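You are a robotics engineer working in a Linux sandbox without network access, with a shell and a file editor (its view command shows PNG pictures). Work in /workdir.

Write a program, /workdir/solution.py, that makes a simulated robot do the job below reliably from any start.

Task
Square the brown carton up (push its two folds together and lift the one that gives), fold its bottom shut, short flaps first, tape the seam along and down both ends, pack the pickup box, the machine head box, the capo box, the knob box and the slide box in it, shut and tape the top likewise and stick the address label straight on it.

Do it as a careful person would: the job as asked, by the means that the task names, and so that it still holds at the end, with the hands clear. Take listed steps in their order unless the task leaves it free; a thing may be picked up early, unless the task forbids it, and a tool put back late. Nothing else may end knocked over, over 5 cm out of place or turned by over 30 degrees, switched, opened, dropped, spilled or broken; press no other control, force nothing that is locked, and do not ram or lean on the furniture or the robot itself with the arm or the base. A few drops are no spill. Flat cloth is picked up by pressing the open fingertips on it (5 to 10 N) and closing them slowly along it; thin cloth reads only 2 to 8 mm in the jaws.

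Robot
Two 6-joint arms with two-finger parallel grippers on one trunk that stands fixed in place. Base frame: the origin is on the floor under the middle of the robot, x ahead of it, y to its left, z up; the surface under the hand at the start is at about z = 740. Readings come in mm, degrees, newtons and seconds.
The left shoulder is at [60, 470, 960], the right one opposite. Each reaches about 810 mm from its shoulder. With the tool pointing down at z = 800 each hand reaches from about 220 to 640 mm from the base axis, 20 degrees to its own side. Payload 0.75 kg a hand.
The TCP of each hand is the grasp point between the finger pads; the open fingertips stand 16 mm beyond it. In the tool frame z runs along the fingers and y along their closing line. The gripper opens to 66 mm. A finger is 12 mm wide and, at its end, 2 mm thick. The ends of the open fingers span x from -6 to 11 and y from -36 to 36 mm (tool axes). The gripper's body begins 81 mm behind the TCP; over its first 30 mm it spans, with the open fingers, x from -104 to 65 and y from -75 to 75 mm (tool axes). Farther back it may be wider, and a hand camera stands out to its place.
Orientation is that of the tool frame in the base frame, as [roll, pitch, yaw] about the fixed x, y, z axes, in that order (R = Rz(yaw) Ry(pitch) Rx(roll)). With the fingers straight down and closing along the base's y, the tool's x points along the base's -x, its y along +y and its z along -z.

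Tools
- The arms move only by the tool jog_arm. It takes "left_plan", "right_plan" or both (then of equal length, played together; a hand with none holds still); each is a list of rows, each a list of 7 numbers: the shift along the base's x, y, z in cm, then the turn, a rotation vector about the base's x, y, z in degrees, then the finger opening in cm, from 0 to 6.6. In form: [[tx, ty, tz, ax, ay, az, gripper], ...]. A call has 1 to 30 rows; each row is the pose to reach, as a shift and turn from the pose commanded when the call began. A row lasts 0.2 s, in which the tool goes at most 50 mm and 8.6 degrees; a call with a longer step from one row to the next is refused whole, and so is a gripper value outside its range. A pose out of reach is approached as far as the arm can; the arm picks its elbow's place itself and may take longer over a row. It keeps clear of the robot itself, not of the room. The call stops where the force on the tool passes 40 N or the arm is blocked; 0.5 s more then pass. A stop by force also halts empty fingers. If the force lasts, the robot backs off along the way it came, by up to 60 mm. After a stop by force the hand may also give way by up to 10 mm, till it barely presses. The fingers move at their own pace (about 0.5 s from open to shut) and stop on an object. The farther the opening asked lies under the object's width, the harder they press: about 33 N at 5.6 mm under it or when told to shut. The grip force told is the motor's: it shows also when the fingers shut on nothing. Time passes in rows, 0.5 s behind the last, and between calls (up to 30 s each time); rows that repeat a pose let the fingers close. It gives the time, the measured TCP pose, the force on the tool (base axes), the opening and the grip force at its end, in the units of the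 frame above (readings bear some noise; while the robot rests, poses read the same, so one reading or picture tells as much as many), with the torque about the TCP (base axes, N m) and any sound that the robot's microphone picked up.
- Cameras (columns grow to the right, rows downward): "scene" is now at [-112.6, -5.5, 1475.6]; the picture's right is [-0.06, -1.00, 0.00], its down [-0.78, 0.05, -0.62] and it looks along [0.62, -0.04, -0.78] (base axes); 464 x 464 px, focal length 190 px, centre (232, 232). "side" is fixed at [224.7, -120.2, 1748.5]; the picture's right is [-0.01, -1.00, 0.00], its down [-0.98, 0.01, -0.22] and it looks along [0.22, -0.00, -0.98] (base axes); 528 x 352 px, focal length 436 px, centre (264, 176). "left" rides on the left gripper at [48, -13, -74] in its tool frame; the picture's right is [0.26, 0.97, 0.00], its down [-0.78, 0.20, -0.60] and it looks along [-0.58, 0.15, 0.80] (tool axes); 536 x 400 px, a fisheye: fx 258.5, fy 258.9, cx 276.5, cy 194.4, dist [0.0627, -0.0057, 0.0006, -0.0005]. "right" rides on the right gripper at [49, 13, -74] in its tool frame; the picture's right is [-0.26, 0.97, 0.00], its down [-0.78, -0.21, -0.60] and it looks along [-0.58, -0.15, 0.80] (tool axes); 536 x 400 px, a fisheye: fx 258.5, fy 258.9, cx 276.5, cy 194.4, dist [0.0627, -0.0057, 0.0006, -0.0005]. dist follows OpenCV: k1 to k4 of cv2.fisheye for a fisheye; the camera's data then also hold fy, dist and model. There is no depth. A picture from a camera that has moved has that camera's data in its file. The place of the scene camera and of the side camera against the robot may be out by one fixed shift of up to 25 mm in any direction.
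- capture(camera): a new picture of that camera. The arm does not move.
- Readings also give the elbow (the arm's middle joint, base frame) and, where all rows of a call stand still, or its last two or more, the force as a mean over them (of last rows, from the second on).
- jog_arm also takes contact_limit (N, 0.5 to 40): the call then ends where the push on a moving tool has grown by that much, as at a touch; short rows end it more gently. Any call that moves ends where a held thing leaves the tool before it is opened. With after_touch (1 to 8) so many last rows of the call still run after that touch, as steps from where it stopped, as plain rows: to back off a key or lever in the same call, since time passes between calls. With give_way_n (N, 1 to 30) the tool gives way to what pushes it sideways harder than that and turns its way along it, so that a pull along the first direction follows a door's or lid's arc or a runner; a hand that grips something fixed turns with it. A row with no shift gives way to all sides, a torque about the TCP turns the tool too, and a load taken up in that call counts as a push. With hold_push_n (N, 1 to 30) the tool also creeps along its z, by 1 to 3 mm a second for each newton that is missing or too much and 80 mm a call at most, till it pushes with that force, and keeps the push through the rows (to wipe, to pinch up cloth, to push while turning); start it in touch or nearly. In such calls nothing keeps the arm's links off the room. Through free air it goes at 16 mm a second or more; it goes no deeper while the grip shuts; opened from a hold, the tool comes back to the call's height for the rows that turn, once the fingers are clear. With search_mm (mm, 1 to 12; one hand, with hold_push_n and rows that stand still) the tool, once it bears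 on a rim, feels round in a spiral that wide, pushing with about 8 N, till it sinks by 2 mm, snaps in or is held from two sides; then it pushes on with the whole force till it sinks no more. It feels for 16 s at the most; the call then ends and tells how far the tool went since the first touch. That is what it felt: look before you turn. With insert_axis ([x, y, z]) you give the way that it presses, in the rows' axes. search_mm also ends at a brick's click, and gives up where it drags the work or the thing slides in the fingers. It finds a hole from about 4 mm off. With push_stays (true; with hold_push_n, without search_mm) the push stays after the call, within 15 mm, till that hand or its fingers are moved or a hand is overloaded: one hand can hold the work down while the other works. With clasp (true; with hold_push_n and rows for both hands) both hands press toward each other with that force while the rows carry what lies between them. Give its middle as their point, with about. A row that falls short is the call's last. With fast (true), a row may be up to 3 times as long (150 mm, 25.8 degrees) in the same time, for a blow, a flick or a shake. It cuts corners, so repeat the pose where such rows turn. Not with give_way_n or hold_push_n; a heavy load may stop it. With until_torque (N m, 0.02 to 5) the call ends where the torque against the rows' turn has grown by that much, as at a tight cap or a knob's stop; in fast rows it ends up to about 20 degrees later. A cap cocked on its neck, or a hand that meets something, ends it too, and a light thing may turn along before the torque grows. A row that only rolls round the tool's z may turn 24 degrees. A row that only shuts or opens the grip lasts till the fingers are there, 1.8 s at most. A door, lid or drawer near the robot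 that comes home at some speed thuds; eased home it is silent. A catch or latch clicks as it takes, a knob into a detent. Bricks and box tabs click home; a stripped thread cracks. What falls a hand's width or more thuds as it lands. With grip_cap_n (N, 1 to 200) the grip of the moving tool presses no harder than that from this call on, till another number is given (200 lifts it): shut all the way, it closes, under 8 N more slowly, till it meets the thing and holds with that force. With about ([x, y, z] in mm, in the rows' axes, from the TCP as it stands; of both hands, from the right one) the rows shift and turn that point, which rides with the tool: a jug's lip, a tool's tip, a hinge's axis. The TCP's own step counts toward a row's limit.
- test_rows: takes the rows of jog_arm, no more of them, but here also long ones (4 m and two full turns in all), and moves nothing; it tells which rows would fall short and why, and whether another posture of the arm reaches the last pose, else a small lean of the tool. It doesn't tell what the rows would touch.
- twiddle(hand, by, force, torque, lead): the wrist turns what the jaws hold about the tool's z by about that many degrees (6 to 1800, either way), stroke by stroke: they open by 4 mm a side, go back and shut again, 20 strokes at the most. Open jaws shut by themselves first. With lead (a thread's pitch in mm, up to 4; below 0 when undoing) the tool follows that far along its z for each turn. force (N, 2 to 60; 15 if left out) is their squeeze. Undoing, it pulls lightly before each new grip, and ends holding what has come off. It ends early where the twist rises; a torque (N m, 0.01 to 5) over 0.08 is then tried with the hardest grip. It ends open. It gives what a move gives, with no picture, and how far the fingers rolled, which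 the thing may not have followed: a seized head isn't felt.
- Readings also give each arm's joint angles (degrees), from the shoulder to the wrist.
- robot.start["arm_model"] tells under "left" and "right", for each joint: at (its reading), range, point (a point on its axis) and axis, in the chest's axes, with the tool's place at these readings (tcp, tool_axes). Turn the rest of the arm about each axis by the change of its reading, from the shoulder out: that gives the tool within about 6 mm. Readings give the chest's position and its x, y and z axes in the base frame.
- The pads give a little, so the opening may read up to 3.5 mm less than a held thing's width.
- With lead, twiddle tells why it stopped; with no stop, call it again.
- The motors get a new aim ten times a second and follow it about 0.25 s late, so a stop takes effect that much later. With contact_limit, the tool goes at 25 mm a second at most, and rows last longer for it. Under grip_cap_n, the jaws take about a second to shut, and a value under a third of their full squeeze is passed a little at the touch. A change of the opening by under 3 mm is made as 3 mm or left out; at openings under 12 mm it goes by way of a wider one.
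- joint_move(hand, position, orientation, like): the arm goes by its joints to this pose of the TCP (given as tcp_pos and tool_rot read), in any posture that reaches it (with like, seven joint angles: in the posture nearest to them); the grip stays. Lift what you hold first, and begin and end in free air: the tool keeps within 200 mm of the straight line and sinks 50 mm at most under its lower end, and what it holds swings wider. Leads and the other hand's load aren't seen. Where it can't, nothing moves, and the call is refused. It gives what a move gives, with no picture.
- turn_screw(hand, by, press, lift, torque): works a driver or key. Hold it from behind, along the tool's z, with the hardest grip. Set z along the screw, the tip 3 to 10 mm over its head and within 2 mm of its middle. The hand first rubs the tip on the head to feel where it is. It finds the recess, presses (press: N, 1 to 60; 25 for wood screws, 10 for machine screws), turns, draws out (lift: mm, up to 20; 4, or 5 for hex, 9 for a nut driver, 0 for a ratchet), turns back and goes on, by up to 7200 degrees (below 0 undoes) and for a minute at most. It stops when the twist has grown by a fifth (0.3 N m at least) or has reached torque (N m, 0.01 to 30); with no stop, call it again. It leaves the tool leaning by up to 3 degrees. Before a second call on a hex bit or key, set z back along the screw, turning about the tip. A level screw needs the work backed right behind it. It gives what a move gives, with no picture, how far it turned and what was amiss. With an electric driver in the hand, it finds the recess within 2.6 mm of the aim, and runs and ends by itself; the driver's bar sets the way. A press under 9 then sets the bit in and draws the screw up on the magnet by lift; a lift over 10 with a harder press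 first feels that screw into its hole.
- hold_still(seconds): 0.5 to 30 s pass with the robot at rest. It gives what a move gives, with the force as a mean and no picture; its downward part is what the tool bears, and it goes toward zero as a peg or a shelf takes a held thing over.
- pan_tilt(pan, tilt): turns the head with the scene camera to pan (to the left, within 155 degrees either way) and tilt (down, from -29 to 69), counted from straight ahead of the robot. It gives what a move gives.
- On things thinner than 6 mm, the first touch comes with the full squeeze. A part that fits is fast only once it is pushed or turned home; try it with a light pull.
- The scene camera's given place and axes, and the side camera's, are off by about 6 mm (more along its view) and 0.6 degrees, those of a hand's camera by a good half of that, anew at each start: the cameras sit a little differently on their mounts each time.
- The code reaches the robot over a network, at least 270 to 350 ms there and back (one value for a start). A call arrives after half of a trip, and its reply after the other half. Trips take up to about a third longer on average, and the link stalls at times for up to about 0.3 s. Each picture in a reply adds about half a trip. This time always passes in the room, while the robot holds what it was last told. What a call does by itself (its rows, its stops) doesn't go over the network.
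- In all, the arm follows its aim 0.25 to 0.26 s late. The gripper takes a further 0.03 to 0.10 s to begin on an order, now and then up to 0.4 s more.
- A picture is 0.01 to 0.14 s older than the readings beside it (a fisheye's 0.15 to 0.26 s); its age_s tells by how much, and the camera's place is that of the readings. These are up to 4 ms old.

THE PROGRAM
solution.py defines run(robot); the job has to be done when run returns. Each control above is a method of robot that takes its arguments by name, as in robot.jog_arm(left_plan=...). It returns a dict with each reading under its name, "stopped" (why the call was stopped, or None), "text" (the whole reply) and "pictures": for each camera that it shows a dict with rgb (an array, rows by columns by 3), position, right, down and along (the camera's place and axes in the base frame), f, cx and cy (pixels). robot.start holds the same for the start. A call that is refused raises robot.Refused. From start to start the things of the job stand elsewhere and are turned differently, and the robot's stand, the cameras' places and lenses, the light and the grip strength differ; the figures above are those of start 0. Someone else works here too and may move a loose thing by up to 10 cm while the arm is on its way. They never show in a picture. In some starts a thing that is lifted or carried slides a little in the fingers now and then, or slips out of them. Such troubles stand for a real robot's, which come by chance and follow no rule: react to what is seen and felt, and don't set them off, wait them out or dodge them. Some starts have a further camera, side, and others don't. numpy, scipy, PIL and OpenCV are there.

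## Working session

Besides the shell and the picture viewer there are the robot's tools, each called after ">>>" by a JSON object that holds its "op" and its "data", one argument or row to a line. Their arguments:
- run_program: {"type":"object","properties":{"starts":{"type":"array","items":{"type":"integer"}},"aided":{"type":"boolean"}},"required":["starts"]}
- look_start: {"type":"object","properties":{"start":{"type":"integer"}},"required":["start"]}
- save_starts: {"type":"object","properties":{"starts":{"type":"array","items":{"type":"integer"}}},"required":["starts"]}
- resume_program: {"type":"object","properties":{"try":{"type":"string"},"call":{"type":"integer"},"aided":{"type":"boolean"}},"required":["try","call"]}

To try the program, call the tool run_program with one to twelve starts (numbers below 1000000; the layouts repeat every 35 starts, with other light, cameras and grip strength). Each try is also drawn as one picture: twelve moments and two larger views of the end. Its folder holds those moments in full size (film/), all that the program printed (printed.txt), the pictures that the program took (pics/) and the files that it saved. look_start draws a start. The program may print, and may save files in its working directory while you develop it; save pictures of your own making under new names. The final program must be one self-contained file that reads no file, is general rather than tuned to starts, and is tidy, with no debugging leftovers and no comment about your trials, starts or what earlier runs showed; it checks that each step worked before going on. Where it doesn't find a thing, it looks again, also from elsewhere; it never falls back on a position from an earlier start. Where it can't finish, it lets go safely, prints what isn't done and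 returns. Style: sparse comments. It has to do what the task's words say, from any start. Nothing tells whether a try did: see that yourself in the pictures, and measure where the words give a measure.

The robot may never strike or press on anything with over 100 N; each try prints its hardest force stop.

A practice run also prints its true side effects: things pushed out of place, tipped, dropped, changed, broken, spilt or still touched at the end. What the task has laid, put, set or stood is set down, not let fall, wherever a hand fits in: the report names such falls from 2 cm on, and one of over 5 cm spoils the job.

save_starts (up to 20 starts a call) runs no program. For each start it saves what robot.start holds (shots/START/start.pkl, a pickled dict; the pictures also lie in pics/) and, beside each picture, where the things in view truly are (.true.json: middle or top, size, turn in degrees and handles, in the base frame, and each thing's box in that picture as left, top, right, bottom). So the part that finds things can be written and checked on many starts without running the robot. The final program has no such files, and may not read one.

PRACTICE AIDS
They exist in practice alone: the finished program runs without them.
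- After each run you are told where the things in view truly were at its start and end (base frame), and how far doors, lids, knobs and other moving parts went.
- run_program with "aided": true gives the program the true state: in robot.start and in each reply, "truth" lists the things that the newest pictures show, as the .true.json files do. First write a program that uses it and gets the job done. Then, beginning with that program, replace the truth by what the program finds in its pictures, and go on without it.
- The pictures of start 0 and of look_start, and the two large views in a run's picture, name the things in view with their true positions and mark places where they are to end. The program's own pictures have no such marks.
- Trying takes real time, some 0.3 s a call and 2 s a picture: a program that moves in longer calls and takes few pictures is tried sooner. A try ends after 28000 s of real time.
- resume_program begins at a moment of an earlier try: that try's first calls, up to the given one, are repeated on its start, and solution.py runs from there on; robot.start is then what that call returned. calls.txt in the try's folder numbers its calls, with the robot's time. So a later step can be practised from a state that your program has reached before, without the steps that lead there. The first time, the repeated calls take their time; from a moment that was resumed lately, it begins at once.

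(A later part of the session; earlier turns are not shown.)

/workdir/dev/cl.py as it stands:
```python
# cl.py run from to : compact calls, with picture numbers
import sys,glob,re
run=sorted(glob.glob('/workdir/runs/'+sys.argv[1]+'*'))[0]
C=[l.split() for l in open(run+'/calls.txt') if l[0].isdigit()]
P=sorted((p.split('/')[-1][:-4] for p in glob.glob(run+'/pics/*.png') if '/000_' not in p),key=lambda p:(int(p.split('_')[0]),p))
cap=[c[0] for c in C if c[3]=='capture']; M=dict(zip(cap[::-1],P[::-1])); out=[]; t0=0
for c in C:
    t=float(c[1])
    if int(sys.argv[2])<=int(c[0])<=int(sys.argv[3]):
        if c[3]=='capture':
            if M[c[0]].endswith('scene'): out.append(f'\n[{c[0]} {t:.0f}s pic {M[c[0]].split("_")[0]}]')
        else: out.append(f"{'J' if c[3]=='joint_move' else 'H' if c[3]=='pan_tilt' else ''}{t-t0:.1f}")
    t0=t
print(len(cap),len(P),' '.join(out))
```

```bash
cd /workdir; cat dev/plans.py
```

```text
# ---------------------------------------------------------------- plans: ways to do a move, each a list of legs

def inside(frame, plans):
    return [[[frame @ pose for pose in leg] for leg in plan] for plan in plans]


def around(pose, xs, ys, turns):
    """Places near a pose, as (cost, pose)."""
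    return [(np.hypot(x, y) / 3 + abs(yaw), place(*(pose.p + V(x, y, 0)), pose.yaw + yaw)) for x, y, yaw in product(xs, ys, turns)]


def stop_plans(flat):
    """Shut fingers stand on the table against the carton's left fold."""
    def plan(y, lean, head, roll):
        at = lambda s, z, lean: resting(V(s - LONG, y, z), pointing(head, lean, roll), 0)
        return [[at(-16, 70, lean), at(-16, 14, lean)], [at(-16, -6, lean), at(7, -6, lean)], [at(4, -5, 41)],
                [at(-25, 15, 38), at(-25, 75, 38)]]
    return inside(flat, [plan(y, lean, head, roll) for y, lean in ((-8, 32), (-8, 41), (-22, 41))
                         for head in (0, 12, 24, -12, -24) for roll in (90, -90)])


def prise_plans(flat, squeeze):
    """Open fingers push the right fold in and lift it."""
    def plan(lean):
        at = lambda x, z: resting(V(x, 0, z), pointing(180, lean), 66)
        end = LONG + 2 * WIDE
        arc = lambda skew, more: at(LONG + 2 * WIDE * cosd(skew) - more, 2 * WIDE * sind(skew) - 6)
        return [[at(end + 16, 70), at(end + 16, 14)], [at(end + 16, -4), at(end - 18, -4)],
                [at(end - squeeze + 8, 12), at(end - squeeze, 26), arc(18, squeeze), arc(30, squeeze - 12), arc(42, 20)],
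                [arc(skew, 14) for skew in (56, 70, 85)], [arc(60, 0), arc(40, -10), arc(30, -40)]]
    return inside(flat, [plan(lean) for lean in (49, 45, 53)])


def cradle_plans(tube, skew):
    """Open fingers take the upper right edge, bring it upright and bear down on it."""
    def plan(head, roll):
        def at(angle, deep, down=0.0):
            R = pointing(180 + head, min(55, 90 - angle / 2), roll)
            return tip(V(LONG + 163 * cosd(angle), 0, CARD + 163 * sind(angle) - down) + R[:, 2] * deep, R)
        arc = [at(angle, 24, max(0, angle - 50) * 0.15) for angle in np.linspace(min(skew + 8, 88), 90, 5)]
        return [[at(skew, -30) + EZ * 50, at(skew, -25)], [at(skew, 15), *arc], [arc[-1] + V(6, 0, -12)],
                [arc[-1] + V(x, 0, z) for x, z in ((12, 1), (24, 13), (66, 44))]]
    return inside(tube, [plan(head, roll) for head in (0, 8, -8) for roll in (90, -90)])


def crease_plans(tube):
    """Shut fingers fold the left short flap in, which then keeps the tube square. They slide down it, which steadies the tube."""
    def plan(head, lean):
        R = pointing(head, lean)
        at = lambda a, r=55, z=92: tip(V(-LONG + r * sind(a) - 7 * cosd(a), 4 - HIGH / 2 - r * cosd(a) - 7 * sind(a), z), R)
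        fold = [at(-15), at(10), at(35), at(60, 57, 88), at(80, 62, 80), at(105, 66, 70)]
        return [[at(-25) + V(-35, 0, 60), at(-25) - EX * 15], fold, [at(80, 62, 80), at(40), at(5), at(-25) + V(-35, 0, 60)]]
    return inside(tube, [plan(head, lean) for lean in (68, 64, 60) for head in (55, 48, 63)])


def swing_way(carton, goal, swerve=np.zeros(3)):
    """The carton's middle on its way, just clear of the table, till its rim is at a goal."""
    start, end = (rim @ Pose((0, 0, -HIGH / 2)) for rim in (carton.rim, goal))
    corners = start.inv() @ carton.faces().reshape(-1, 3)
    level = lambda pose: Pose(V(*pose.p[:2], TABLE + 17 - (corners @ pose.R[2]).min()) + swerve, pose.R)
    return [start, start + EZ * 25, *(level(start.toward(end, t)) for t in (0.25, 0.5, 0.75)), end + EZ * 24, end + EZ * 10, end]


def swing_plans(carton, goal, swerve=np.zeros(3)):
    """Pinch the carton's upper or far long flap and carry it by that."""
    start, *carry, end = swing_way(carton, goal, swerve)

    def plan(slant, side, pitch):
        hold = Pose((WIDE * cosd(carton.skew), WIDE * sind(carton.skew), HIGH / 2 + 50),
                    axes(V(-sind(slant), 0, -cosd(slant)), y=EY * side))
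        grip = start @ hold.turned(-EX * pitch, hold.p)
        return [[grip @ Pose((0, 0, -62 / cosd(slant / 1.3)))], [grip], [pose @ hold for pose in carry], [end @ hold],
                [end @ (hold + EZ * 75)]]
    return [plan(slant * side, side, pitch) for pitch in (0, 10) for slant in (0, 18, 30, -16) for side in (1, -1)]


def short_flap_plans(rim, last=95):
    """The upper of two open fingers folds the left short flap."""
    def plan(lean, roll):
        at = lambda a: finger(on_flap(0, a, 66 * cosd(lean) - 1, 20, 3), pointing(0, lean, roll), EZ)
        return [[at(-20) + EZ * 70, at(-20)], [at(a) for a in (0, 20, 40, 60, 78, last)], [at(60), at(20) + V(-30, 0, 25)]]
    return inside(rim, [plan(lean, roll) for lean in (42, 38, 34) for roll in (90, -90)])


def wedge_plans(rim):
    """Open fingers fold the right short flap, then hold both down from the gap between them."""
    def plan(head, y):
        R = pointing(head, 0)
        at = lambda a: tip(on_flap(1, a, 66, y, 3) - EX * 34, R)
        return [[at(-24) + EZ * 45, at(-24)], [at(a) for a in (0, 20, 40, 60, 75, 90)],
                [tip(V(x, y, z), R) for x, z in ((12, -11), (-14, -13), (-3, -27))]]
    return inside(rim, [plan(head, 44) for head in (90, -90)])


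def near_flap_plans(rim, angle):
    """One of two open fingers folds the near long flap and bears down on it."""
    def plan(head, lean):
        at = lambda a, r, roll: finger(on_flap(2, a, r, -80), Rx(roll) @ pointing(head, lean), EY)
        fold = [at(*key) for key in ((0, 66, 0), (20, 69, 5), (40, 71, 10), (60, 71, 15), (75, 69, 20), (90, 66, 24))]
        return [[at(angle - 28, 64, 0) + V(-45, 0, 25), at(angle - 28, 64, 0)], fold + [fold[-1] - EZ * 17],
                [fold[-1] + V(0, -15, 75)]]
    return inside(rim, [plan(head, lean) for head in (0, -10, 10, -20) for lean in (45, 38, 52)])


def far_flap_plans(rim, angle):
    """Shut fingers draw the far long flap down."""
    def plan(head, lean):
        R = pointing(head, lean, head - 90)
        at = lambda a: tip(on_flap(3, a, 62, -60, 6), R)
        return [[tip(V(-30, 110 - angle, 100), R), at(angle - 30)], [at(a) for a in (0, 20, 40, 60, 75, 90)] + [at(90) - EZ * 10],
                [at(70), at(35) + EZ * 20, tip(V(20, 70, 110), R)]]
    return inside(rim, [plan(head, lean) for head, lean in ((130, 25), (125, 30), (120, 35), (145, 25), (160, 30))])


def span_plans(rim):
    """Open fingers press both long flaps down across the seam."""
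    def plan(head, lean, roll):
        at = lambda z: tip(V(-30, 0, z), pointing(head, lean, roll))
        return [[at(100), at(72)], [at(30), at(-25)], [at(45)]]
    return inside(rim, [plan(head, lean, roll) for roll in (0, 180) for lean in (45, 38, 52) for head in (0, -10, 10)])


def steady_plans(rim):
    """Fingertips bear on the carton's top beside the gun's way."""
    def plan(x, head, lean, roll):
        at = lambda z: tip(V(x, 60, z), pointing(head, lean, roll))
        return [[at(45)], [at(-10)], [at(-26)], [at(60)]]
    return inside(rim, [plan(x, head, lean, roll) for roll in (0, 180, 90, -90) for x in (-60, -30, -90)
                        for head in (-50, -35, -65) for lean in (50, 42, 57)])


def tape_plans(rim, hold):
    """The roller goes up the right end wall, along the seam and down the left one, the gun tilted as far as may be."""
    def plan(tilt):
        legs = [[(165, 45, 15), (165, -52, 15), (140, -52, 15)], [(96, -52, 15), (96, -34, 15)],
                [(96, -5, 15), (116, 4, 15), (124, 14, 15), (121, 22, 15), (111, 21, 15), (106, 3, 15), (32, 3, 12)],
                [(-40, 3, -12), (-100, 3, -38), (-122, 3, tilt + 7), (-141, 2, tilt + 5), (-132, -1, tilt), (-122, -1, tilt)],
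                [(-112, -4, tilt), (-110, -18, tilt), (-107, -38, tilt)], [(-150, -40, tilt + 5), (-180, 0, -30), (-190, 85, 0)]]
        return [[gun_at(*key) @ hold for key in leg] for leg in legs]
    return inside(rim, [plan(tilt) for tilt in (-67, -63, -58, -52)])


def clasp_way(start, end, quarter):
    """The point between the hands, as they move the carton and turn it by a quarter or not at all."""
    high = TABLE + 166
    heights = [start.p[2] + 18, high - 8, high, high, high, high - 25, end.p[2] + 15] if quarter else [start.p[2] + 8] * 7
    return [Pose(V(*(start.p + (end.p - start.p) * t)[:2], z), Rz(start.yaw + wrap(end.yaw - start.yaw) * t) @ Rx(-quarter * t))
            for t, z in zip((0, 0, 0.1, 0.3, 0.5, 0.7, 0.9, 1, 1), (start.p[2], *heights, end.p[2]))]


def clasp_plans(arm, start, end, quarter):
    """One hand's part in moving the carton between two hands that press on its end walls."""
    first, *carry, last = clasp_way(start, end, quarter)

    def plan(slant, bias, roll):
        up = Rx(bias + quarter / 2) @ EZ
        R = axes(EX * arm.side * cosd(slant) - up * sind(slant), x=-up) @ Rz(roll)
        hand = lambda off: tip(-EX * arm.side * (LONG + 2 + off + 3 * sind(slant)), R)
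        return [[first @ hand(30) + EZ * 40, first @ hand(18)], [first @ hand(-6)], [pose @ hand(-6) for pose in carry],
                [last @ hand(-6)], [last @ hand(25), last @ hand(50) + EZ * 30]]
    return [plan(slant, bias, roll) for bias in (0, 15, -15, 28, -28) for slant in ((46, 52) if quarter else (40, 32, 25))
            for roll in (90, -90)]


def spread_plans(arm, rim, angle):
    """Each hand bends one long flap outward from within."""
    k, heads, leans = (3, (0, -12, 12), (33, 38, 28)) if arm.side > 0 else (2, (90, 105, 120), (22, 30, 15))

    def plan(head, lean, roll):
        at = lambda a: tip(on_flap(k, a, 66, -20, -4), pointing(head, lean, roll))
        return [[at(angle + 13) + EZ * 60, at(angle + 13)], [at(a) for a in (-2, -16, -30, -45)], [at(-25), at(-8) + EZ * 45]]
    return inside(rim, [plan(head, lean, roll) for roll in (0, 180, 90, -90) for lean in leans for head in heads
                        if roll != 180 or k == 2])


def drag_plans(arm, start, end, xs):
    """Fingertips press on the flat carton and take it along."""
    way = [start.toward(end, t) for t in (0.25, 0.5, 0.75, 1)]

    def plan(spot, head, lean, roll):
        R = pointing(heading((start @ spot + end @ spot) / 2 - arm.shoulder) + head, lean, roll)
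        at = lambda frame, z: tip(frame @ spot + EZ * z, R)
        lag = 7 * unit(end @ spot - start @ spot + EZ * 1e-6)
        return [[at(start, 75), at(start, 13)], [at(frame, 13) + lag for frame in way], [at(end, 0), at(end, 75)]]
    return [plan(V(x, y, 9), head, lean, roll) for y in (0, 40) for x in xs
            for lean in (8, 16, 24, 33, 42, 49) for head in (0, 30, -30) for roll in (0, 180)]


def box_holds(size, packing=False):
    """Ways to take a box across its width, the plainest first, as the tool in the box's frame."""
    most = min(16, size[0] / 2 - 18)
    if packing:
        keys = [(lean, 180, -most) for lean in (0, 10, 18)]
    else:
        keys = [(lean, roll, 8 * sind(lean)) for lean in (0, 14, 28, 40) for roll in (0, 180)]
        keys += [(lean, roll, x) for lean in (0, 20) for roll in (0, 180) for x in (most, -most)]
        keys += [(40, 0, -most / 2), (45, 0, -most / 2), (45, 180, -most / 2), (50, 0, -most / 2), (48, 0, 16 - size[0] / 2)]
    return [place(0, 0, 0, end) @ tip(V(x, 0, size[2] / 2 - 17), pointing(0, lean, roll))
            for lean, roll, x in keys for end in (0, 180)]


def rake_plans(arm, box, size, out):
    """Shut fingers hook behind a far box and draw it against a direction, best by the end that turns it toward the arm.
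    Where they don't get behind it, they bear on its top."""
    x, y, _ = box.R.T @ out

    def plan(hook, head, lean):
        R = pointing(heading(box.p - arm.shoulder) + head, lean)
        at = lambda ahead, z: tip(box @ V(*hook, size[2] / 2 + z) + out * ahead, R)
        return [[at(24, 75), at(24, 20)], [at(24, -8)], [at(-44, -8)], [at(-38, 70)]]
    hooks = [(end * np.sign(x) * (size[0] / 2 - 11), np.sign(y) * size[1] / 2) for end in (-1, 0, 1) if abs(y) > 0.5]
    hooks += [(np.sign(x) * size[0] / 2, 0)] * int(abs(x) > 0.5) + [(-28 * x, -28 * y)]
    return [plan(hook, head, lean) for hook in hooks for lean in (42, 47, 51, 35, 29, 23) for head in (0, 12, -12, 30)]


def over(tool, height, tilt):
    """A pose above another; a tilt on the way keeps the wrist from passing through its straight."""
    return tool.turned(unit(np.cross(EZ, tool.R[:, 2])) * tilt * height / 150, tool.p) + EZ * height


def hoists(gun):
    """The gun tips head down as it rises, its head just over the table, so that its weight can't turn it in the fingers.
    A swing about the head keeps the wrist from passing through its straight."""
    head = V(152, -50, -29)
    return [[gun @ Pose(head + V(-back * draw, 0, z), Rz(swing * min(1, pitch / 22)) @ Ry(pitch)) @ Pose(-head)
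             for pitch, back, z in ((0, 0, 4), (10, 0, 5), (22, 12, 5), (40, 40, 5), (60, 90, 5), (62, 110, 55))]
            for swing, draw in ((12, 1), (24, 1), (36, 1), (0, 2.2), (24, 2.2), (-12, 1), (-28, 1))]


def gun_plans(gun):
    """Where the wrist can't roll as far as the handle asks, the fingers take it askew and turn it."""
    def plans(lean, tilt, skew):
        turned, hold = gun.turned(EZ * skew, gun @ HANDLE), Pose(HANDLE, pointing(0, lean, 180))
        return [[[over(turned @ hold, z, tilt) for z in (100, 50)], [turned @ hold + EZ * 2], [pose @ hold for pose in way]]
                for way in hoists(turned)]
    return sum((plans(lean, tilt, skew) for skew in (0, 8, -8, 16) for lean in (48, 44, 53) for tilt in (0, 20, -20)), [])


def shove_plans(gun, goal):
    """Fingers take the gun's handle from above, and slide or roll it over the table."""
    points = np.vstack(gun_shape())
    way = [gun.toward(goal, t) for t in (0.25, 0.5, 0.75, 1)]
    way = [pose + EZ * (TABLE + 6 - (pose @ points)[..., 2].min()) for pose in way]
    up = max((Rx(angle) for angle in range(0, 360, 90)), key=lambda R: (gun.R @ R)[2, 2])
    holds = [Pose(HANDLE - EX * back, up @ pointing(0, lean, roll))
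             for back, lean in ((0, 25), (10, 0), (0, 45), (40, 0), (45, -25)) for roll in (180, 0)]
    return [[[gun @ hold + EZ * z for z in (110, 50, 2)], [pose @ hold for pose in way]] for hold in holds]


def flip_plans(gun, goal):
    """A gun on its wrong side is lifted by its tail till it has swung down in the fingers, spun round and laid down again."""
    def plan(roll, spin):
        at = lambda pose, roll, ahead, z, lean=0: Pose(pose @ TAIL + Rz(pose.yaw) @ V(ahead, 0, z), pointing(pose.yaw, lean, roll))
        up = [at(gun, roll, *key) for key in ((20, 150, 15), (100, 280, 42), (100, 285))]
        down = [at(goal, roll + 180, *key) for key in ((140, 285), (135, 246), (81, 226), (41, 204), (0, 166), (0, 9))]
        half = up[-1].turned(EZ * (wrap(goal.yaw - gun.yaw) + spin) / 2, up[-1].p)
        return [[at(gun, roll, 0, z) for z in (110, 50, 2)], [*up, half, *down]]
    return [plan(roll, spin) for roll in (180, 0) for spin in (180, -180)]


def label_holds():
    return [tip(V(17 - LABEL[0] / 2, 0, 0), pointing(0, 63, roll) @ Ry(skew))
            for skew in (0, 15, -15, 30, -30) for roll in (90, -90)]


def label_spot(rim, arm):
    """The label's place on the near long flap, turned as a hand brings it."""
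    return rim @ place(0, -WIDE / 2, CARD / 2, 90 - 90 * arm.side)


def peel_plan(label, hold):
    at = lambda back, z: label @ (hold + V(-back, 0, z))
    return [[at(70, 50), at(40, 3)], [at(0, 3)], [at(10, 6), at(60, 20), at(105, 40), at(115, 130)]]


def lay_plan(spot, hold):
    """The drooping label meets the carton with its free end first."""
    at = lambda ahead, z: spot @ (hold + V(ahead, 0, z))
    return [[at(27, 110), at(27, 80)], [at(27, 64), at(18, 50), at(8, 32), at(2, 16), at(0, 6)], [at(-18, 11), at(-50, 16), at(-90, 70)]]


def dab_plans(spot, xs):
    """Shut fingertips press the label down, a strip at a time; a wipe would drag the carton along."""
    def plan(head, lean, roll):
        at = lambda x, z: tip(V(x, 0, z), pointing(head, lean, roll))
        return [[at(xs[0] + 25, 70), at(xs[0], 25)], [at(x, z) for x in xs for z in (12, -8, 12)][:-1], [at(xs[-1], 70)]]
    return inside(spot, [plan(head, lean, roll) for head in (150, 180, 120) for lean in (30, 20, 40) for roll in (0, 90, -90)])
```

```bash
cd /workdir; cat runs/111_start116/printed.txt | head -30; grep -n "SHOVE\|MISHAP\|STEP\|step" runs/111_start116/log.txt | head -40; ls runs/111_start116 | head -30; cat dev/things.py
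```

```text
trying again: a long flap isn't down
trying again: stopped in row 3 (right hand): the held thing left the tool; the commanded pose is now the measured one
trying again: the tape gun can't be set right
TROUBLE 5 the tape gun can't be set right
190:MISHAP a long flap isn't down
249:MISHAP stopped in row 3 (right hand): the held thing left the tool; the commanded pose is now the measured one
257:SHOVE GUN None
258:MISHAP the tape gun can't be set right
263:SHOVE GUN None
calls.txt
ck_1.pkl
ck_2.pkl
ck_3.pkl
ck_4.pkl
ck_5.pkl
film
film.png
log.txt
looks.pkl
pics
printed.txt
solution.py


# ---------------------------------------------------------------- the things

LONG, WIDE, HIGH, FLAP, CARD = 122.0, 82.0, 101.0, 81.0, 3.3
INNER = V(120, 80)
BOXES = {"pickup box": V(88, 52, 38), "machine head box": V(96, 52, 32), "capo box": V(78, 42, 26),
         "knob box": V(56, 40, 28), "slide box": V(72, 32, 32)}
LABEL, FEEDER = V(114, 76, 0), V(118, 120, 75)
ROLL, ROLLER, HANDLE, TAIL = V(34.5, 8, 0), V(141, -50, 0), V(-52, -18.4, 0), V(-126, -18.4, 0)
# The gun rests on its side; after a fall, it may stand on either edge or lie on its other side.
GUN_RESTS = (Pose(), Pose(EZ * 20, Ry(-20.5) @ Rx(-90)), Pose(EZ * 16, Ry(-6) @ Rx(90)), Pose(EZ * -4, Rx(180)))
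# Where both hands can work on the standing carton, and the heights of its rim when it is bottom up and upright.
WORK, BOTTOM_UP, UPRIGHT = place(378, -182, TABLE, -52), HIGH + FLAP, HIGH + CARD / 2
INWARD = (EX, -EX, EY, -EY)


def cuboid(size):
    ring = np.array([(1, 1, 1), (1, -1, 1), (-1, -1, 1), (-1, 1, 1)])
    return np.array([np.roll(ring, k, 1) * side for k in range(3) for side in (1, -1)]) * np.divide(size, 2)


def drum(centre, radius, height):
    stave = cuboid((2 * radius, 0.4 * radius, height))[:4]
    return np.vstack([place(*centre, yaw) @ stave for yaw in np.arange(8) * 22.5])


def edge_points(faces, count=6):
    """Points round each face, and the directions of the edges that they lie on."""
    along = (np.roll(faces, -1, 1) - faces)[:, :, None] / count + np.zeros((count, 1))
    return (faces[:, :, None] + along * (np.arange(count)[:, None] + 0.5)).reshape(-1, 3), along.reshape(-1, 3)


class Carton:
    """Lying, its frame is on the table under the lowest wall and its open end is toward -y.
    Standing, its frame is in the middle of the upper rim. The flaps are those of the open end."""

    def __init__(self, frame, standing=False, skew=90.0, flaps=(0, 0, 0, 0), floored=False):
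        self.frame, self.standing, self.skew, self.floored = frame, standing, skew, floored
        self.flaps = np.array(flaps, float)

    def but(self, **state):
        return Carton(**{**vars(self), **state})

    @property
    def rim(self):
        if self.standing:
            return self.frame
        return self.frame @ Pose((INNER[1] * cosd(self.skew), -HIGH / 2, CARD + INNER[1] * sind(self.skew)), Rx(90))

    def faces(self):
        """Walls and flaps as rectangles, in the base frame."""
        across = INNER[1] * V(cosd(self.skew), sind(self.skew), 0)
        corner = lambda i, j: EX * INNER[0] * i + across * j
        hinges = [(corner(-1, 1), corner(-1, -1)), (corner(1, -1), corner(1, 1)),
                  (corner(-1, -1), corner(1, -1)), (corner(1, 1), corner(-1, 1))]
        faces = []
        for k, (a, b) in enumerate(hinges):
            inward, drop = np.cross(EZ, unit(b - a)), EZ * (4 if k < 2 else 0)
            a, b = a - inward * CARD / 2, b - inward * CARD / 2
            faces.append([a - drop, b - drop, b + drop - EZ * HIGH, a + drop - EZ * HIGH])
            for base, up, angle in ((-drop, EZ, self.flaps[k]), (drop - EZ * HIGH, -EZ, 90 * self.floored)):
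                out = FLAP * (up * cosd(angle) + inward * sind(angle))
                c, d = a + base + unit(b - a) * 3, b + base - unit(b - a) * 3
                faces.append([c, d, d + out, c + out])
        return self.rim @ np.array(faces)

    def skin(self):
        faces = self.faces()
        normal = np.cross(faces[:, 1] - faces[:, 0], faces[:, 2] - faces[:, 1])[:, None]
        normal *= CARD / 2 / np.linalg.norm(normal, axis=2, keepdims=True)
        return np.vstack([faces + normal, faces - normal])

    def sweep(self, way, skip=0):
        """Points all over the carton as it goes along with a way's poses."""
        points = way[0].inv() @ edge_points(self.faces())[0]
        return np.vstack([pose @ points for pose in dense(way, 40, 15)[skip:]])

    def block(self):
        points = self.frame.inv() @ self.faces().reshape(-1, 3)
        low, high = points.min(0), points.max(0)
        return self.frame @ Pose((low + high) / 2), high - low + 4


def on_flap(k, angle, radius, along=0.0, off=5.0):
    """A point over the outer face of a flap, in the rim's frame."""
    inward = INWARD[k]
    hinge = -inward * LONG - EZ * 4 + EY * along if k < 2 else -inward * WIDE + EX * along
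    return hinge + radius * (EZ * cosd(angle) + inward * sind(angle)) + off * (EZ * sind(angle) - inward * cosd(angle))


def gun_shape():
    """The roll and the handle; the tape on its way, and the roller."""
    return (np.vstack([drum(ROLL, 53.6, 49), cuboid((129, 20, 30)) + V(-90, -18, -1)]),
            np.vstack([place(107, -13, 0, -61.3) @ cuboid((106, 1, 48)), drum(ROLLER, 11, 48)]))


def gun_at(x, z, tilt):
    """The tape gun with its roller at a place over the seam, in the rim's frame."""
    R = np.stack([-EZ, EX, -EY], 1) @ Rz(-tilt)
    return Pose(V(x, 0, z) - R @ ROLLER, R)
```

```bash
cd /workdir; cat dev/rp.py; cat dev/aid.py | head -120; cat /tmp/f
```

```text
# offline replay helpers
import sys,glob,pickle,json,runpy,base64,os,numpy as np,cv2
from PIL import Image
os.chdir('/tmp/dry')
G=runpy.run_path('/tmp/dry/solution.py')['run'].__globals__; globals().update(G)
class Replay:
    Refused=Exception
    def __init__(s,name):
        s.run=sorted(glob.glob('/workdir/runs/'+name+'*'))[0]; f=open(s.run+'/looks.pkl','rb'); L=[]
        while True:
            try: L.append(pickle.load(f))
            except EOFError: break
        P=sorted(glob.glob(s.run+'/pics/*.png'),key=lambda p:(int(p.split('/')[-1].split('_')[0]),p)); P=[p for p in P if '/000_' not in p]
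        s.L={l[0]:(*l[1:],p) for l,p in zip(L[::-1],P[::-1])}; s.start={}
    def job(s,ck):
        G['CKPT']=base64.b64encode(open(f'{s.run}/ck_{ck}.pkl','rb').read()); s.J=restore(s); return s.J
    def capture(s,camera):
        c,R,T,p=s.L[s.at]; d=json.load(open(p[:-3]+'json')); d['rgb']=np.array(Image.open(p).convert('RGB'))
        return {'pictures':{c:d}}
    def views(s,*ns):
        out=[]; s.T={}
        for n in ns:
            s.at=n; c,R,T,p=s.L[n]
            if R:
                for a in s.J.rig.arms: a.read(R); a.q=a.q_now
            s.T.update({t['name']:t for t in T or []}); out+=s.J.eyes.see(c)
        return out
    def batch(s,n):
        ns=[n]
        while ns[0]-1 in s.L and s.L[ns[0]-1][0] not in [s.L[k][0] for k in ns]: ns.insert(0,ns[0]-1)
        return s.views(*ns)
PAL=np.array([(60,110,70),(150,110,60),(255,140,0),(220,0,0),(255,255,0),(0,80,255),(0,255,0),(235,235,235),(20,20,20),(120,0,140)],np.uint8)
def draw(views,shapes=(),at=None,half=110,kinds=True,size=400,both=False):
    rows=[]
    for mode in ((0,1) if both else (int(kinds),)):
      ims=[]
      for v in views:
        im=PAL[v.kind] if mode else np.clip(v.colour*np.array([90,110,85]),0,255).astype(np.uint8)
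        c=v.project(at) if at is not None else np.array(im.shape[1::-1])/2; h=half*(v.zoom(at) if at is not None else 1); k=size/2/h
        M=np.array([[k,0,size/2-k*c[0]],[0,k,size/2-k*c[1]]]); im=cv2.warpAffine(im,M,(size,size),flags=cv2.INTER_NEAREST if mode else cv2.INTER_CUBIC)
        for faces,col in zip(shapes,[(0,255,255),(255,0,255),(255,255,255)]):
            p,al=edge_points(faces); px=(v.project(p-al/2)-c)*k+size/2; m=np.zeros((size,size),np.uint8)
            for poly in px.reshape(len(faces),-1,2): cv2.fillPoly(m,[np.round(poly).astype(np.int32)],1)
            cv2.drawContours(im,cv2.findContours(m,cv2.RETR_LIST,cv2.CHAIN_APPROX_NONE)[0],-1,col,1)
        ims.append(im)
      rows.append(np.hstack(ims))
    Image.fromarray(np.vstack(rows)).save('/workdir/v/a.png')

import pickle
np.set_printoptions(precision=1,suppress=True,linewidth=200)
def truth(r): return {t['name']:t for t in r.get('truth',[])}
def cstate(r):
    T=truth(r); s=''
    c=T.get('brown carton')
    if c: s+=f"C{[int(x) for x in c['centre']]} yaw{c['yaw']:.0f} tilt{c['tilt']} "
    for n,t in sorted(T.items()):
        if 'now' in t and 'carton' in n: s+=''.join(w[0] for w in n.split()[2:])+f"={t['now']:g} "
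    return s
def log(*a):
    with open('log.txt','a') as f: print(*a,file=f)
def show(rig,tag,*arms):
    log(f"{tag} t{rig.reply['clock']:.0f}",*[f"{a.name[0]}{a.now.p} e{a.now.p-a.aim.p} F{a.force} w{a.width}" for a in arms],'|',cstate(rig.reply), *[l for l in rig.reply['text'].split('\n') if 'sound' in l or 'heard' in l])
def snap(rig,*cams):
    for c in cams: r=rig.robot.capture(camera=c)
    return r
def goto(rig,goals,grip=None):
    for a,p in goals.items():
        q=a.ik(p,a.q)
        if q is None: raise Trouble(f'{a.name} no ik {p.p}')
        rig.travel(a,q,grip)
CAMT={'left':Pose(V(48,-13,-74),axes(V(-0.58,0.15,0.80),x=V(0.26,0.97,0))),'right':Pose(V(49,13,-74),axes(V(-0.58,-0.15,0.80),x=V(-0.26,0.97,0)))}
def look(h,target,along,dist,up):
    return Pose(target-unit(along)*dist,axes(along,y=np.asarray(up,float)))@CAMT[h].inv()
import io, base64
class Counted:
    T={}; last=0; R=None; LINES=set(); first=0
    def __init__(s,robot,n=0): s._r=robot; s.n=n; s.start=robot.start; s.Refused=robot.Refused
    def __getattr__(s,k):
        f=getattr(s._r,k)
        def g(**kw):
            s.n+=1; Counted.last=s.n; r=f(**kw)
            for l in r['text'].split('\n'):
                key=re.sub(r'[-0-9.]+','',l)
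                if key not in Counted.LINES and 'truly' not in l:
                    Counted.LINES.add(key)
                    if s.n>s.first+12: log('TEXT',s.n,l[:300])
            if k!='capture': Counted.T={}; Counted.R={q:v for q,v in r.items() if q.startswith(('left','right'))}
            else:
                Counted.T.update(truth(r))
                with open('looks.pkl','ab') as o: pickle.dump((s.n,kw['camera'],Counted.R,r.get('truth')),o)
            return r
        return g
def checkpoint(name,obj,robot):
    class P(pickle.Pickler):
        def persistent_id(s,o):
            if o is robot: return 'robot'
            if isinstance(o,type) and globals().get(o.__name__) is o and o.__module__==Pose.__module__: return o.__name__
            if isinstance(o,np.ndarray) and o.dtype==np.uint8 and o.size>200000: return 'none'
    with open(f'ck_{name}.pkl','wb') as f:
        pickle.dump(robot.n,f); P(f).dump(obj)
    log('CHECKPOINT',name,robot.n)
def restore(robot):
    class U(pickle.Unpickler):
        def persistent_load(s,k): return robot if k=='robot' else None if k=='none' else globals()[k]
    got=[]
    for c in CKPT if isinstance(CKPT,list) else [CKPT]:
        f=io.BytesIO(base64.b64decode(c)); got.append((pickle.load(f),U(f).load()))
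    robot.n,o=min(got,key=lambda g:abs(g[1].rig.reply['clock']-robot.start.get('clock',0)))
    Counted.first=robot.n
    o.eyes.__dict__.setdefault('ways',{}); o.__dict__.setdefault('barred',[]); o.__dict__.setdefault('spoilt',[]); o.__dict__.setdefault('awkward',False); o.__dict__.setdefault('skimming',-2.5)
    if 'wall' not in o.room and o.eyes.top is not None: o.room['wall']=(Pose((300,min(GRID[o.eyes.top][:,1].min(),-720)-110,1000)),(2000,200,1000))
    return o
def cal20(rig):
    L,R=rig.arms
    L.offset,L.shift=V(0.31,0.33,-0.47,-1.32,-0.31,-1.17),V(-3.56,-1.61,-0.31)
    R.offset,R.shift=V(0.95,-0.05,0.29,-3.31,1.71,2.29),V(6.71,3.86,0.81)
def view(arm,target,along,dist,zmin=800,avoid=()):
    """feasible pose whose camera sits at target-along*dist and looks roughly at target"""
    best=None
    for extra in (0,40,80,120,160,220):
      for roll in range(-180,180,20):
        for ax in (0,15,30,-15):
          for ay in (0,20,-20):
            P=look(arm.name,target,along,dist+extra,EZ if abs(unit(along)[2])<0.95 else EX)
            C=P@CAMT[arm.name]; C=C@Pose((0,0,0),Rz(roll)@Rx(-ax)@Ry(ay)); P=C@CAMT[arm.name].inv()
            pts=P@np.array([[0,36,16],[0,-36,16],[65,0,-62],[-104,0,-100],[-104,0,-150],[0,75,-81],[0,-75,-81],[0,0,-200.]])
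            if pts[:,2].min()<zmin: continue
            q=arm.ik(P,arm.q)
            if q is None or np.any(q<Q_LOW+5) or np.any(q>Q_HIGH-5): continue
            if any(clearance(arm.balls(q),b)<10 for b in avoid): continue
            cost=extra*0.5+abs(roll)*0.2+abs(ax)+abs(ay)+np.abs(q-arm.q).max()*0.1
            if best is None or cost<best[0]: best=(cost,P)
      if best: return best[1]
    raise Trouble('no view')
def start_for(arm,poses):
    ok=[q for q in arm.postures(poses[0]) if arm.follow(dense(poses),q) is not None]
    return min(ok,key=lambda q:np.abs(q-arm.q).max(),default=None)
DRY=False
def why(rig,arm,poses,ignore=()):
    poses=dense(poses)
    if not arm.postures(poses[0]): print('no posture; wrist dist',np.linalg.norm(poses[0].p-poses[0].R[:,2]*HAND-arm.shoulder))
    for first in arm.postures(poses[0]):
        path=arm.follow(poses,first)
        if path is None: print('cannot follow from',first); continue
        Q=np.array(path); gaps={}
        for n in rig.room:
            if n in ignore: continue
            g=gauge([rig.room[n]]); gaps[n]=round(min(g(arm.balls(q)).min() for q in path))
        o=rig.other(arm); gaps['arm']=round(min(clearance(arm.balls(q),o.balls(o.q)) for q in path))
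        print(Q[0],Q[-1],'slack',round(min((Q-Q_LOW).min(),(Q_HIGH-Q).min())),'jerk',round(np.abs(np.diff(Q,axis=0)).max(initial=0)),{k:g for k,g in gaps.items() if g<25})
def explain(rig,arm,plans,ignore=(),beside=None):
    out=[]
    for plan in plans:
        poses=dense(sum(plan,[])); rs=[]
        for first in arm.postures(poses[0]):
            path=arm.follow(poses,first)
            if path is None:
                k=next(i for i in range(len(poses)) if arm.follow(poses[:i+1],first) is None); rs.append((-50,f'follow{k}/{len(poses)}'+('far' if np.linalg.norm(poses[k].p-poses[k].R[:,2]*HAND-arm.shoulder)>603 else ''))); continue
            Q=np.array(path); B=[arm.balls(q) for q in path]; A=np.vstack(B); g={n:gauge([b])(A).min() for n,b in rig.room.items() if not n.startswith(ignore)}
            g['clutter']=(rig.room.clutter.query(A[:,:3])[0]-A[:,3]).min(); g['elbow']=min(map(arm.elbow_room,B)); S=np.minimum(Q-Q_LOW,Q_HIGH-Q).min(0); g[f'q{S.argmin()}']=S.min()-8; g['jerk']=21-np.abs(np.diff(Q,axis=0)).max(initial=0)
            if beside is not None: g['arm']=clearance(A,beside)+10
            k=min(g,key=g.get); rs.append((g[k],f'{k}{g[k]:.0f}'))
        out.append(max(rs,default=(-99,'far' if np.linalg.norm(poses[0].p-poses[0].R[:,2]*HAND-arm.shoulder)>603 else 'limits')))
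    return ' '.join(dict.fromkeys(s for _,s in sorted(out,reverse=True)))[:200]
#!/bin/bash
grep -vE "see (pickup|machine|capo|knob|slide)|begin aim|alt|in the way" | cut -c1-${1:-215} | sed -E 's/ (btf|ltf|ftf|rtf|rbf|fbf|bbf|lbf)=-?0(\.[01])?\b//g; s/  +/ /g; s/ 740\. ?\]/]/; s/ tilt0//'
```

```bash
cd /workdir; sed -n 232,265p runs/111_start116/log.txt | /tmp/f 230; cat dev/core.py | sed -n 1,546p | grep -n "def \|^class " | head -80
```

```text
CHECKPOINT 5 388
===== 5 tape the bottom t 764.7 call 388
 see gun #391 78/3 [ 511.7 -544.3 769. ] 21 
begin fetch_gun right 7.7 [2] 252 [-30. 13.3 129. 80.4 34.4 54.8]
 see gun #397 110/9 [ 512. -544.6 769. ] 21 err[-1. 3.4 0. ] 0.8 
 see gun #402 110/5 [ 512.2 -545.2 769. ] 21 err[-0.8 2.8 0. ] 0.8 
gun gripped #404 r e[-0.2 1.7 0. ] F[-3.6 -1.3 2.5] w22 | C[312, -240, 871] yaw-56 tilt90 bbf=45.5 lbf=88.8 lw=87.6 rbf=88.7 
hoisted #406 r e[-0.1 -0.5 -1.8] F[ 0.5 0. -6.8] w22 | C[312, -240, 871] yaw-56 tilt90 bbf=45.5 lbf=88.8 lw=87.6 rbf=88.7 
begin start_tape right 2.7 [0] 1 [ -4.1 0.4 84.4 31.9 69.1 -38.7]
TEXT 408 heard: thud
STOP stopped in row 3 (right hand): the held thing left the tool; the commanded pose is now the measured one []
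TRAVEL MISS right stopped in row 3 (right hand): the held thing left the tool; the commanded pose is now the measured one [ -4.1 0.3 85.4 32.3 68.8 -39.3] [ -4.1 0.4 84.4 31.9 69.1 -38.7]
MISHAP stopped in row 3 (right hand): the held thing left the tool; the commanded pose is now the measured one
RESYNC right True [-1.6 -3.2 6.6]
 see gun #413 0/132 [ 516. -402.7 769. ] 21 
 rests [(110, 126), (75, 195), (80, 201), (151, 84)] [(112, 130), (96, 128), (84, 225), (171, 69)]
 see gun #420 171/69 [ 645.9 -583.1 769.1] 161 [ 0.1 0. -1. ]
SHOVE GUN None
MISHAP the tape gun can't be set right
 rests [(141, 175), (98, 259), (33, 222), (180, 123)] [(143, 165), (118, 235), (66, 313), (209, 135)]
 see gun #427 209/135 [ 648.8 -583.7 767.4] 161 [ 0. 0. -1.]
SHOVE GUN None
13:class Trouble(Exception):
17:class Mishap(Trouble):
21:class Awkward(Mishap):
27:def V(*a):
35:def unit(v):
40:def sind(a):
44:def cosd(a):
48:def wrap(a, period=360.0):
52:def heading(v):
56:def Rx(a):
61:def Ry(a):
66:def Rz(a):
71:def turn(v):
75:def turn_of(R):
79:def axes(z, x=None, y=None):
85:class Pose:
86:    def __init__(self, p=(0, 0, 0), R=np.eye(3)):
89:    def __matmul__(self, other):
94:    def __add__(self, shift):
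97:    def __sub__(self, shift):
101:    def yaw(self):
104:    def inv(self):
107:    def toward(self, other, t):
110:    def gap(self, other):
113:    def turned(self, by, about):
118:def place(x, y, z, yaw):
122:def pointing(head, lean, roll=0.0):
127:def tip(point, R):
132:def finger(point, R, side, opening=66.0):
137:def resting(point, R, opening):
154:def clearance(a, b):
158:def finger_balls(tool, opening):
163:def dense(poses, step=25.0, swing=6.0):
171:def dots(points):
176:def gauge(blocks):
180:    def gaps(balls):
186:class Room(dict):
189:    def __init__(self):
194:    def gauge(self, ignore=()):
199:class Arm:
200:    def __init__(self, name, start):
213:    def read(self, reply):
221:    def bear(self, load=0.0, cargo=np.zeros((0, 4))):
226:    def now(self):
230:    def aim(self):
233:    def true(self, q):
236:    def chain(self, q):
247:    def fk(self, q):
250:    def balls(self, q):
258:    def elbow_room(self, balls):
263:    def postures(self, pose):
283:    def ik(self, pose, near):
286:    def lead(self, q, way):
296:    def follow(self, poses, start=None):
308:class Rig:
309:    def __init__(self, robot):
317:    def other(self, arm):
320:    def take(self, reply):
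327:    def resync(self, arm):
332:    def by_joints(self, arm, q):
346:    def play(self, tracks, **options):
383:    def move(self, ways, step=25.0, swing=6.0, **options):
406:    def rate(self, arm, poses, ignore=(), beside=None, lenient=False):
426:    def route(self, arm, goal, ignore=()):
431:        def free(q):
436:        def legs(a, b):
445:        def passable(a, b):
453:        def through(stops):
474:    def pass_through(self, arm, way, grip, **options):
491:    def travel(self, arm, goal, grip=None, ignore=(), **options):
507:    def choose(self, arm, plans, ignore=(), beside=None, lenient=False):
518:    def begin(self, arm, plans, grip=None, ignore=(), beside=None, **options):
530:    def settle(self, *arms, within=1.5, tries=3):
543:    def fingers(self, arm, grip, **options):
```

View /workdir/runs/111_start116/film.png

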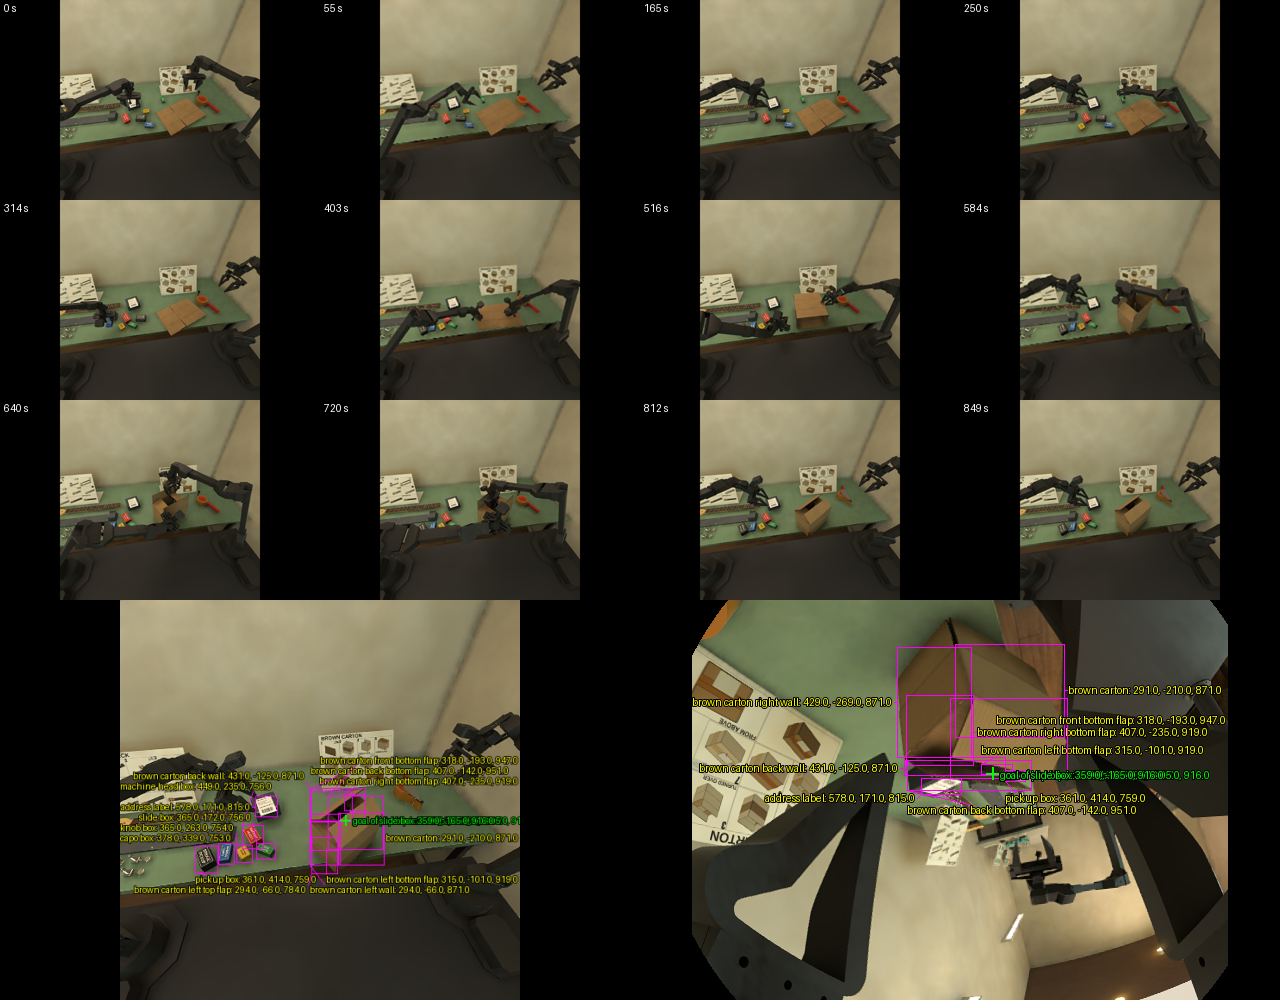

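```bash
cd /workdir; python3 dev/cl.py 111_start116 395 430 | cut -c1-160 | head -50; cat dev/pic.py
```

```text
176 176 2.3 1.1 
[399 785s pic 429] 2.1 1.7 6.9 1.6 6.9 2.2 2.9 J1.0 
[410 812s pic 440] 4.0 3.8 
[416 821s pic 446] 18.1 5.1 
[423 847s pic 453]
# pic.py run out_scale items(n[:cam])...  -> /workdir/v/a.png ; n = call number of capture
import sys,glob,pickle
from PIL import Image
run=sorted(glob.glob('/workdir/runs/'+sys.argv[1]+'*'))[0]; f=open(run+'/looks.pkl','rb'); L=[]
while True:
    try: L.append(pickle.load(f)[:2])
    except EOFError: break
P=sorted(glob.glob(run+'/pics/*.png'),key=lambda p:(int(p.split('/')[-1].split('_')[0]),p)); P=[p for p in P if not p.split('/')[-1].startswith('000_')]
if __name__=='__main__':
    if len(P)!=len(L): print('counts',len(P),len(L))
    M=dict(zip([l[0] for l in L][::-1],P[::-1])); ims=[]
    for it in sys.argv[2:]:
        n,*crop=it.split(':'); im=Image.open(M[int(n)]).convert('RGB'); print(M[int(n)].split('/')[-1],end=' ')
        if crop: x,y,s=map(int,crop); im=im.crop((x-s,y-s*3//4,x+s,y+s*3//4))
        ims.append(im.resize((480,int(480*im.size[1]/im.size[0])),Image.LANCZOS))
    c=min(3,len(ims)); h=max(i.size[1] for i in ims); m=Image.new('RGB',(480*c,h*((len(ims)+c-1)//c)))
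    for i,im in enumerate(ims): m.paste(im,(i%c*480,i//c*h))
    m.save('/workdir/v/a.png')
```

```bash
cd /workdir; grep -n "def \|^class " dev/eyes.py | head -60; sed -n '/def find_gun/,/def look_at_label/p' dev/eyes.py | head -120
```

```text
21:def slid(pose, x):
25:def posed(pose, parts):
29:def box_looks(name, size, behind=(BARE,)):
33:def both_fingers(points, opening):
37:def cells(points):
41:def charted(chart, points):
45:def patch(points):
50:def tally(views, vote, z):
60:def empty(views, points):
66:def peaks(chart, size, among):
73:class Match:
76:    def __init__(self, thing, met, missed):
81:def best(matches):
85:def locate(parts, guesses, views, reaches=(16, 9, 5, 3, 3)):
87:    def match(guess, reaches):
97:def in_hand(parts, tool, hold, views, spread):
104:def printed(box, size, views):
111:def varied(carton, x):
115:def leeway(carton):
120:def match_carton(carton, views):
125:def brown_covered(carton, views):
130:def grope_for_carton(carton, views):
143:class Eyes:
144:    def __init__(self, rig):
158:    def see(self, *names):
173:    def hide_floor(self, view):
177:    def seat(self, view):
183:    def facing(self, arm, eye, target, roll):
188:    def aim(self, arm, target, eyes):
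192:    def stand_back(self, *arms):
198:    def lost(self, name):
205:    def survey(self):
223:    def tour(self, arm, targets):
237:    def find_table(self, views):
247:    def search(self, parts, z, size, views, yaws, anchor=np.zeros(3), among=True, count=1, reaches=(16, 9, 5, 3, 3)):
252:    def find_mount(self, views):
256:        def model(x):
263:    def calibrate(self, views, things, reaches):
265:        def model(x):
278:    def take_stock(self, views, flat):
313:    def map_clutter(self, views):
325:    def under(self, names, margin):
330:    def besides(self, *names):
336:    def put_gun(self, gun):
340:    def search_gun(self, views, parts=GUN, rest=Pose()):
347:    def look_at_gun(self, least=0.55):
355:    def find_gun(self):
374:    def gun_in_hand(self, arm, hold, views=None):
383:    def put_label(self, label):
387:    def search_label(self, views):
391:    def look_at_label(self):
402:    def label_on_feeder(self):
407:    def label_on_carton(self, spot):
414:    def put_box(self, name, box):
418:    def search_box(self, name, size, views, among=True):
425:    def find_box(self, name, views, reach=0, least=4):
446:    def look_at_boxes(self, views=None):
453:    def hunt(self, target, arms):
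465:    def look_at_box(self, name, arm):
468:    def box_in_hand(self, name, arm, hold):
    def find_gun(self):
        """The gun, however it has come to rest."""
        last = self.gun
        if last.R[2, 2] > 0.999 and self.look_at_gun(0.75) and self.gun.gap(last)[0] < 20:
            return self.gun
        views = self.hunt(V(*last.p[:2], TABLE), [self.arms["right"]])
        rested = [self.search_gun(views, WHOLE_GUN, rest) for rest in GUN_RESTS]
        # It may also lean on something, or hang over the table's edge.
        free = [(rest.thing, in_hand(WHOLE_GUN, rest.thing, Pose(), views, V(15, 15, 15, 10, 10, 15))) for rest in rested if rest.thing]
        match = best(Match(gun @ fitted.thing.inv(), fitted.met, fitted.missed) for gun, fitted in free)
        log('   rests', [(round(m.met), round(m.missed)) for m in rested], [(round(m.met), round(m.missed)) for _, m in free])
        if rested[0].share > max(0.6, match.share - 0.08):
            match = rested[0]
        check('gun', match, match.thing and match.thing.R[2])
        if match.share < 0.5 or match.met < 25:
            raise self.lost("tape gun")
        self.put_gun(match.thing)
        return self.gun

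    def gun_in_hand(self, arm, hold, views=None):
        views = views or self.see()
        slipped = lambda angle: in_hand(WHOLE_GUN, arm.now, hold @ Pose(R=Ry(angle)), views, V(6, 2, 6, 2.5, 8, 2.5))
        match = slipped(0)
        if match.share < 0.6:
            match = best([match, *map(slipped, (-20, 20, -40, 40, -60, 60))])
        check('gun', Match(arm.now @ match.thing.inv(), match.met, match.missed), hold.gap(match.thing))
        return match.thing if match.share > 0.5 else hold

    def put_label(self, label):
        self.label = label
        self.room["feeder"] = (label @ Pose((14, 0, -37)), (142, 120, 76))

    def search_label(self, views):
        match = best(self.search(DISPENSER, TABLE + FEEDER[2], 90, views, range(-90, 91, 30), among=self.besides("gun"), count=6))
        return locate(STICKER, [match.thing], views, (5, 3, 3)) if match.thing else match

    def look_at_label(self):
```

```bash
cd /workdir; python3 dev/pic.py 111_start116 397 402 418 419 420 427
```

```text
426_right.png 431_right.png 447_side.png 448_left.png 449_right.png 456_right.png 
```

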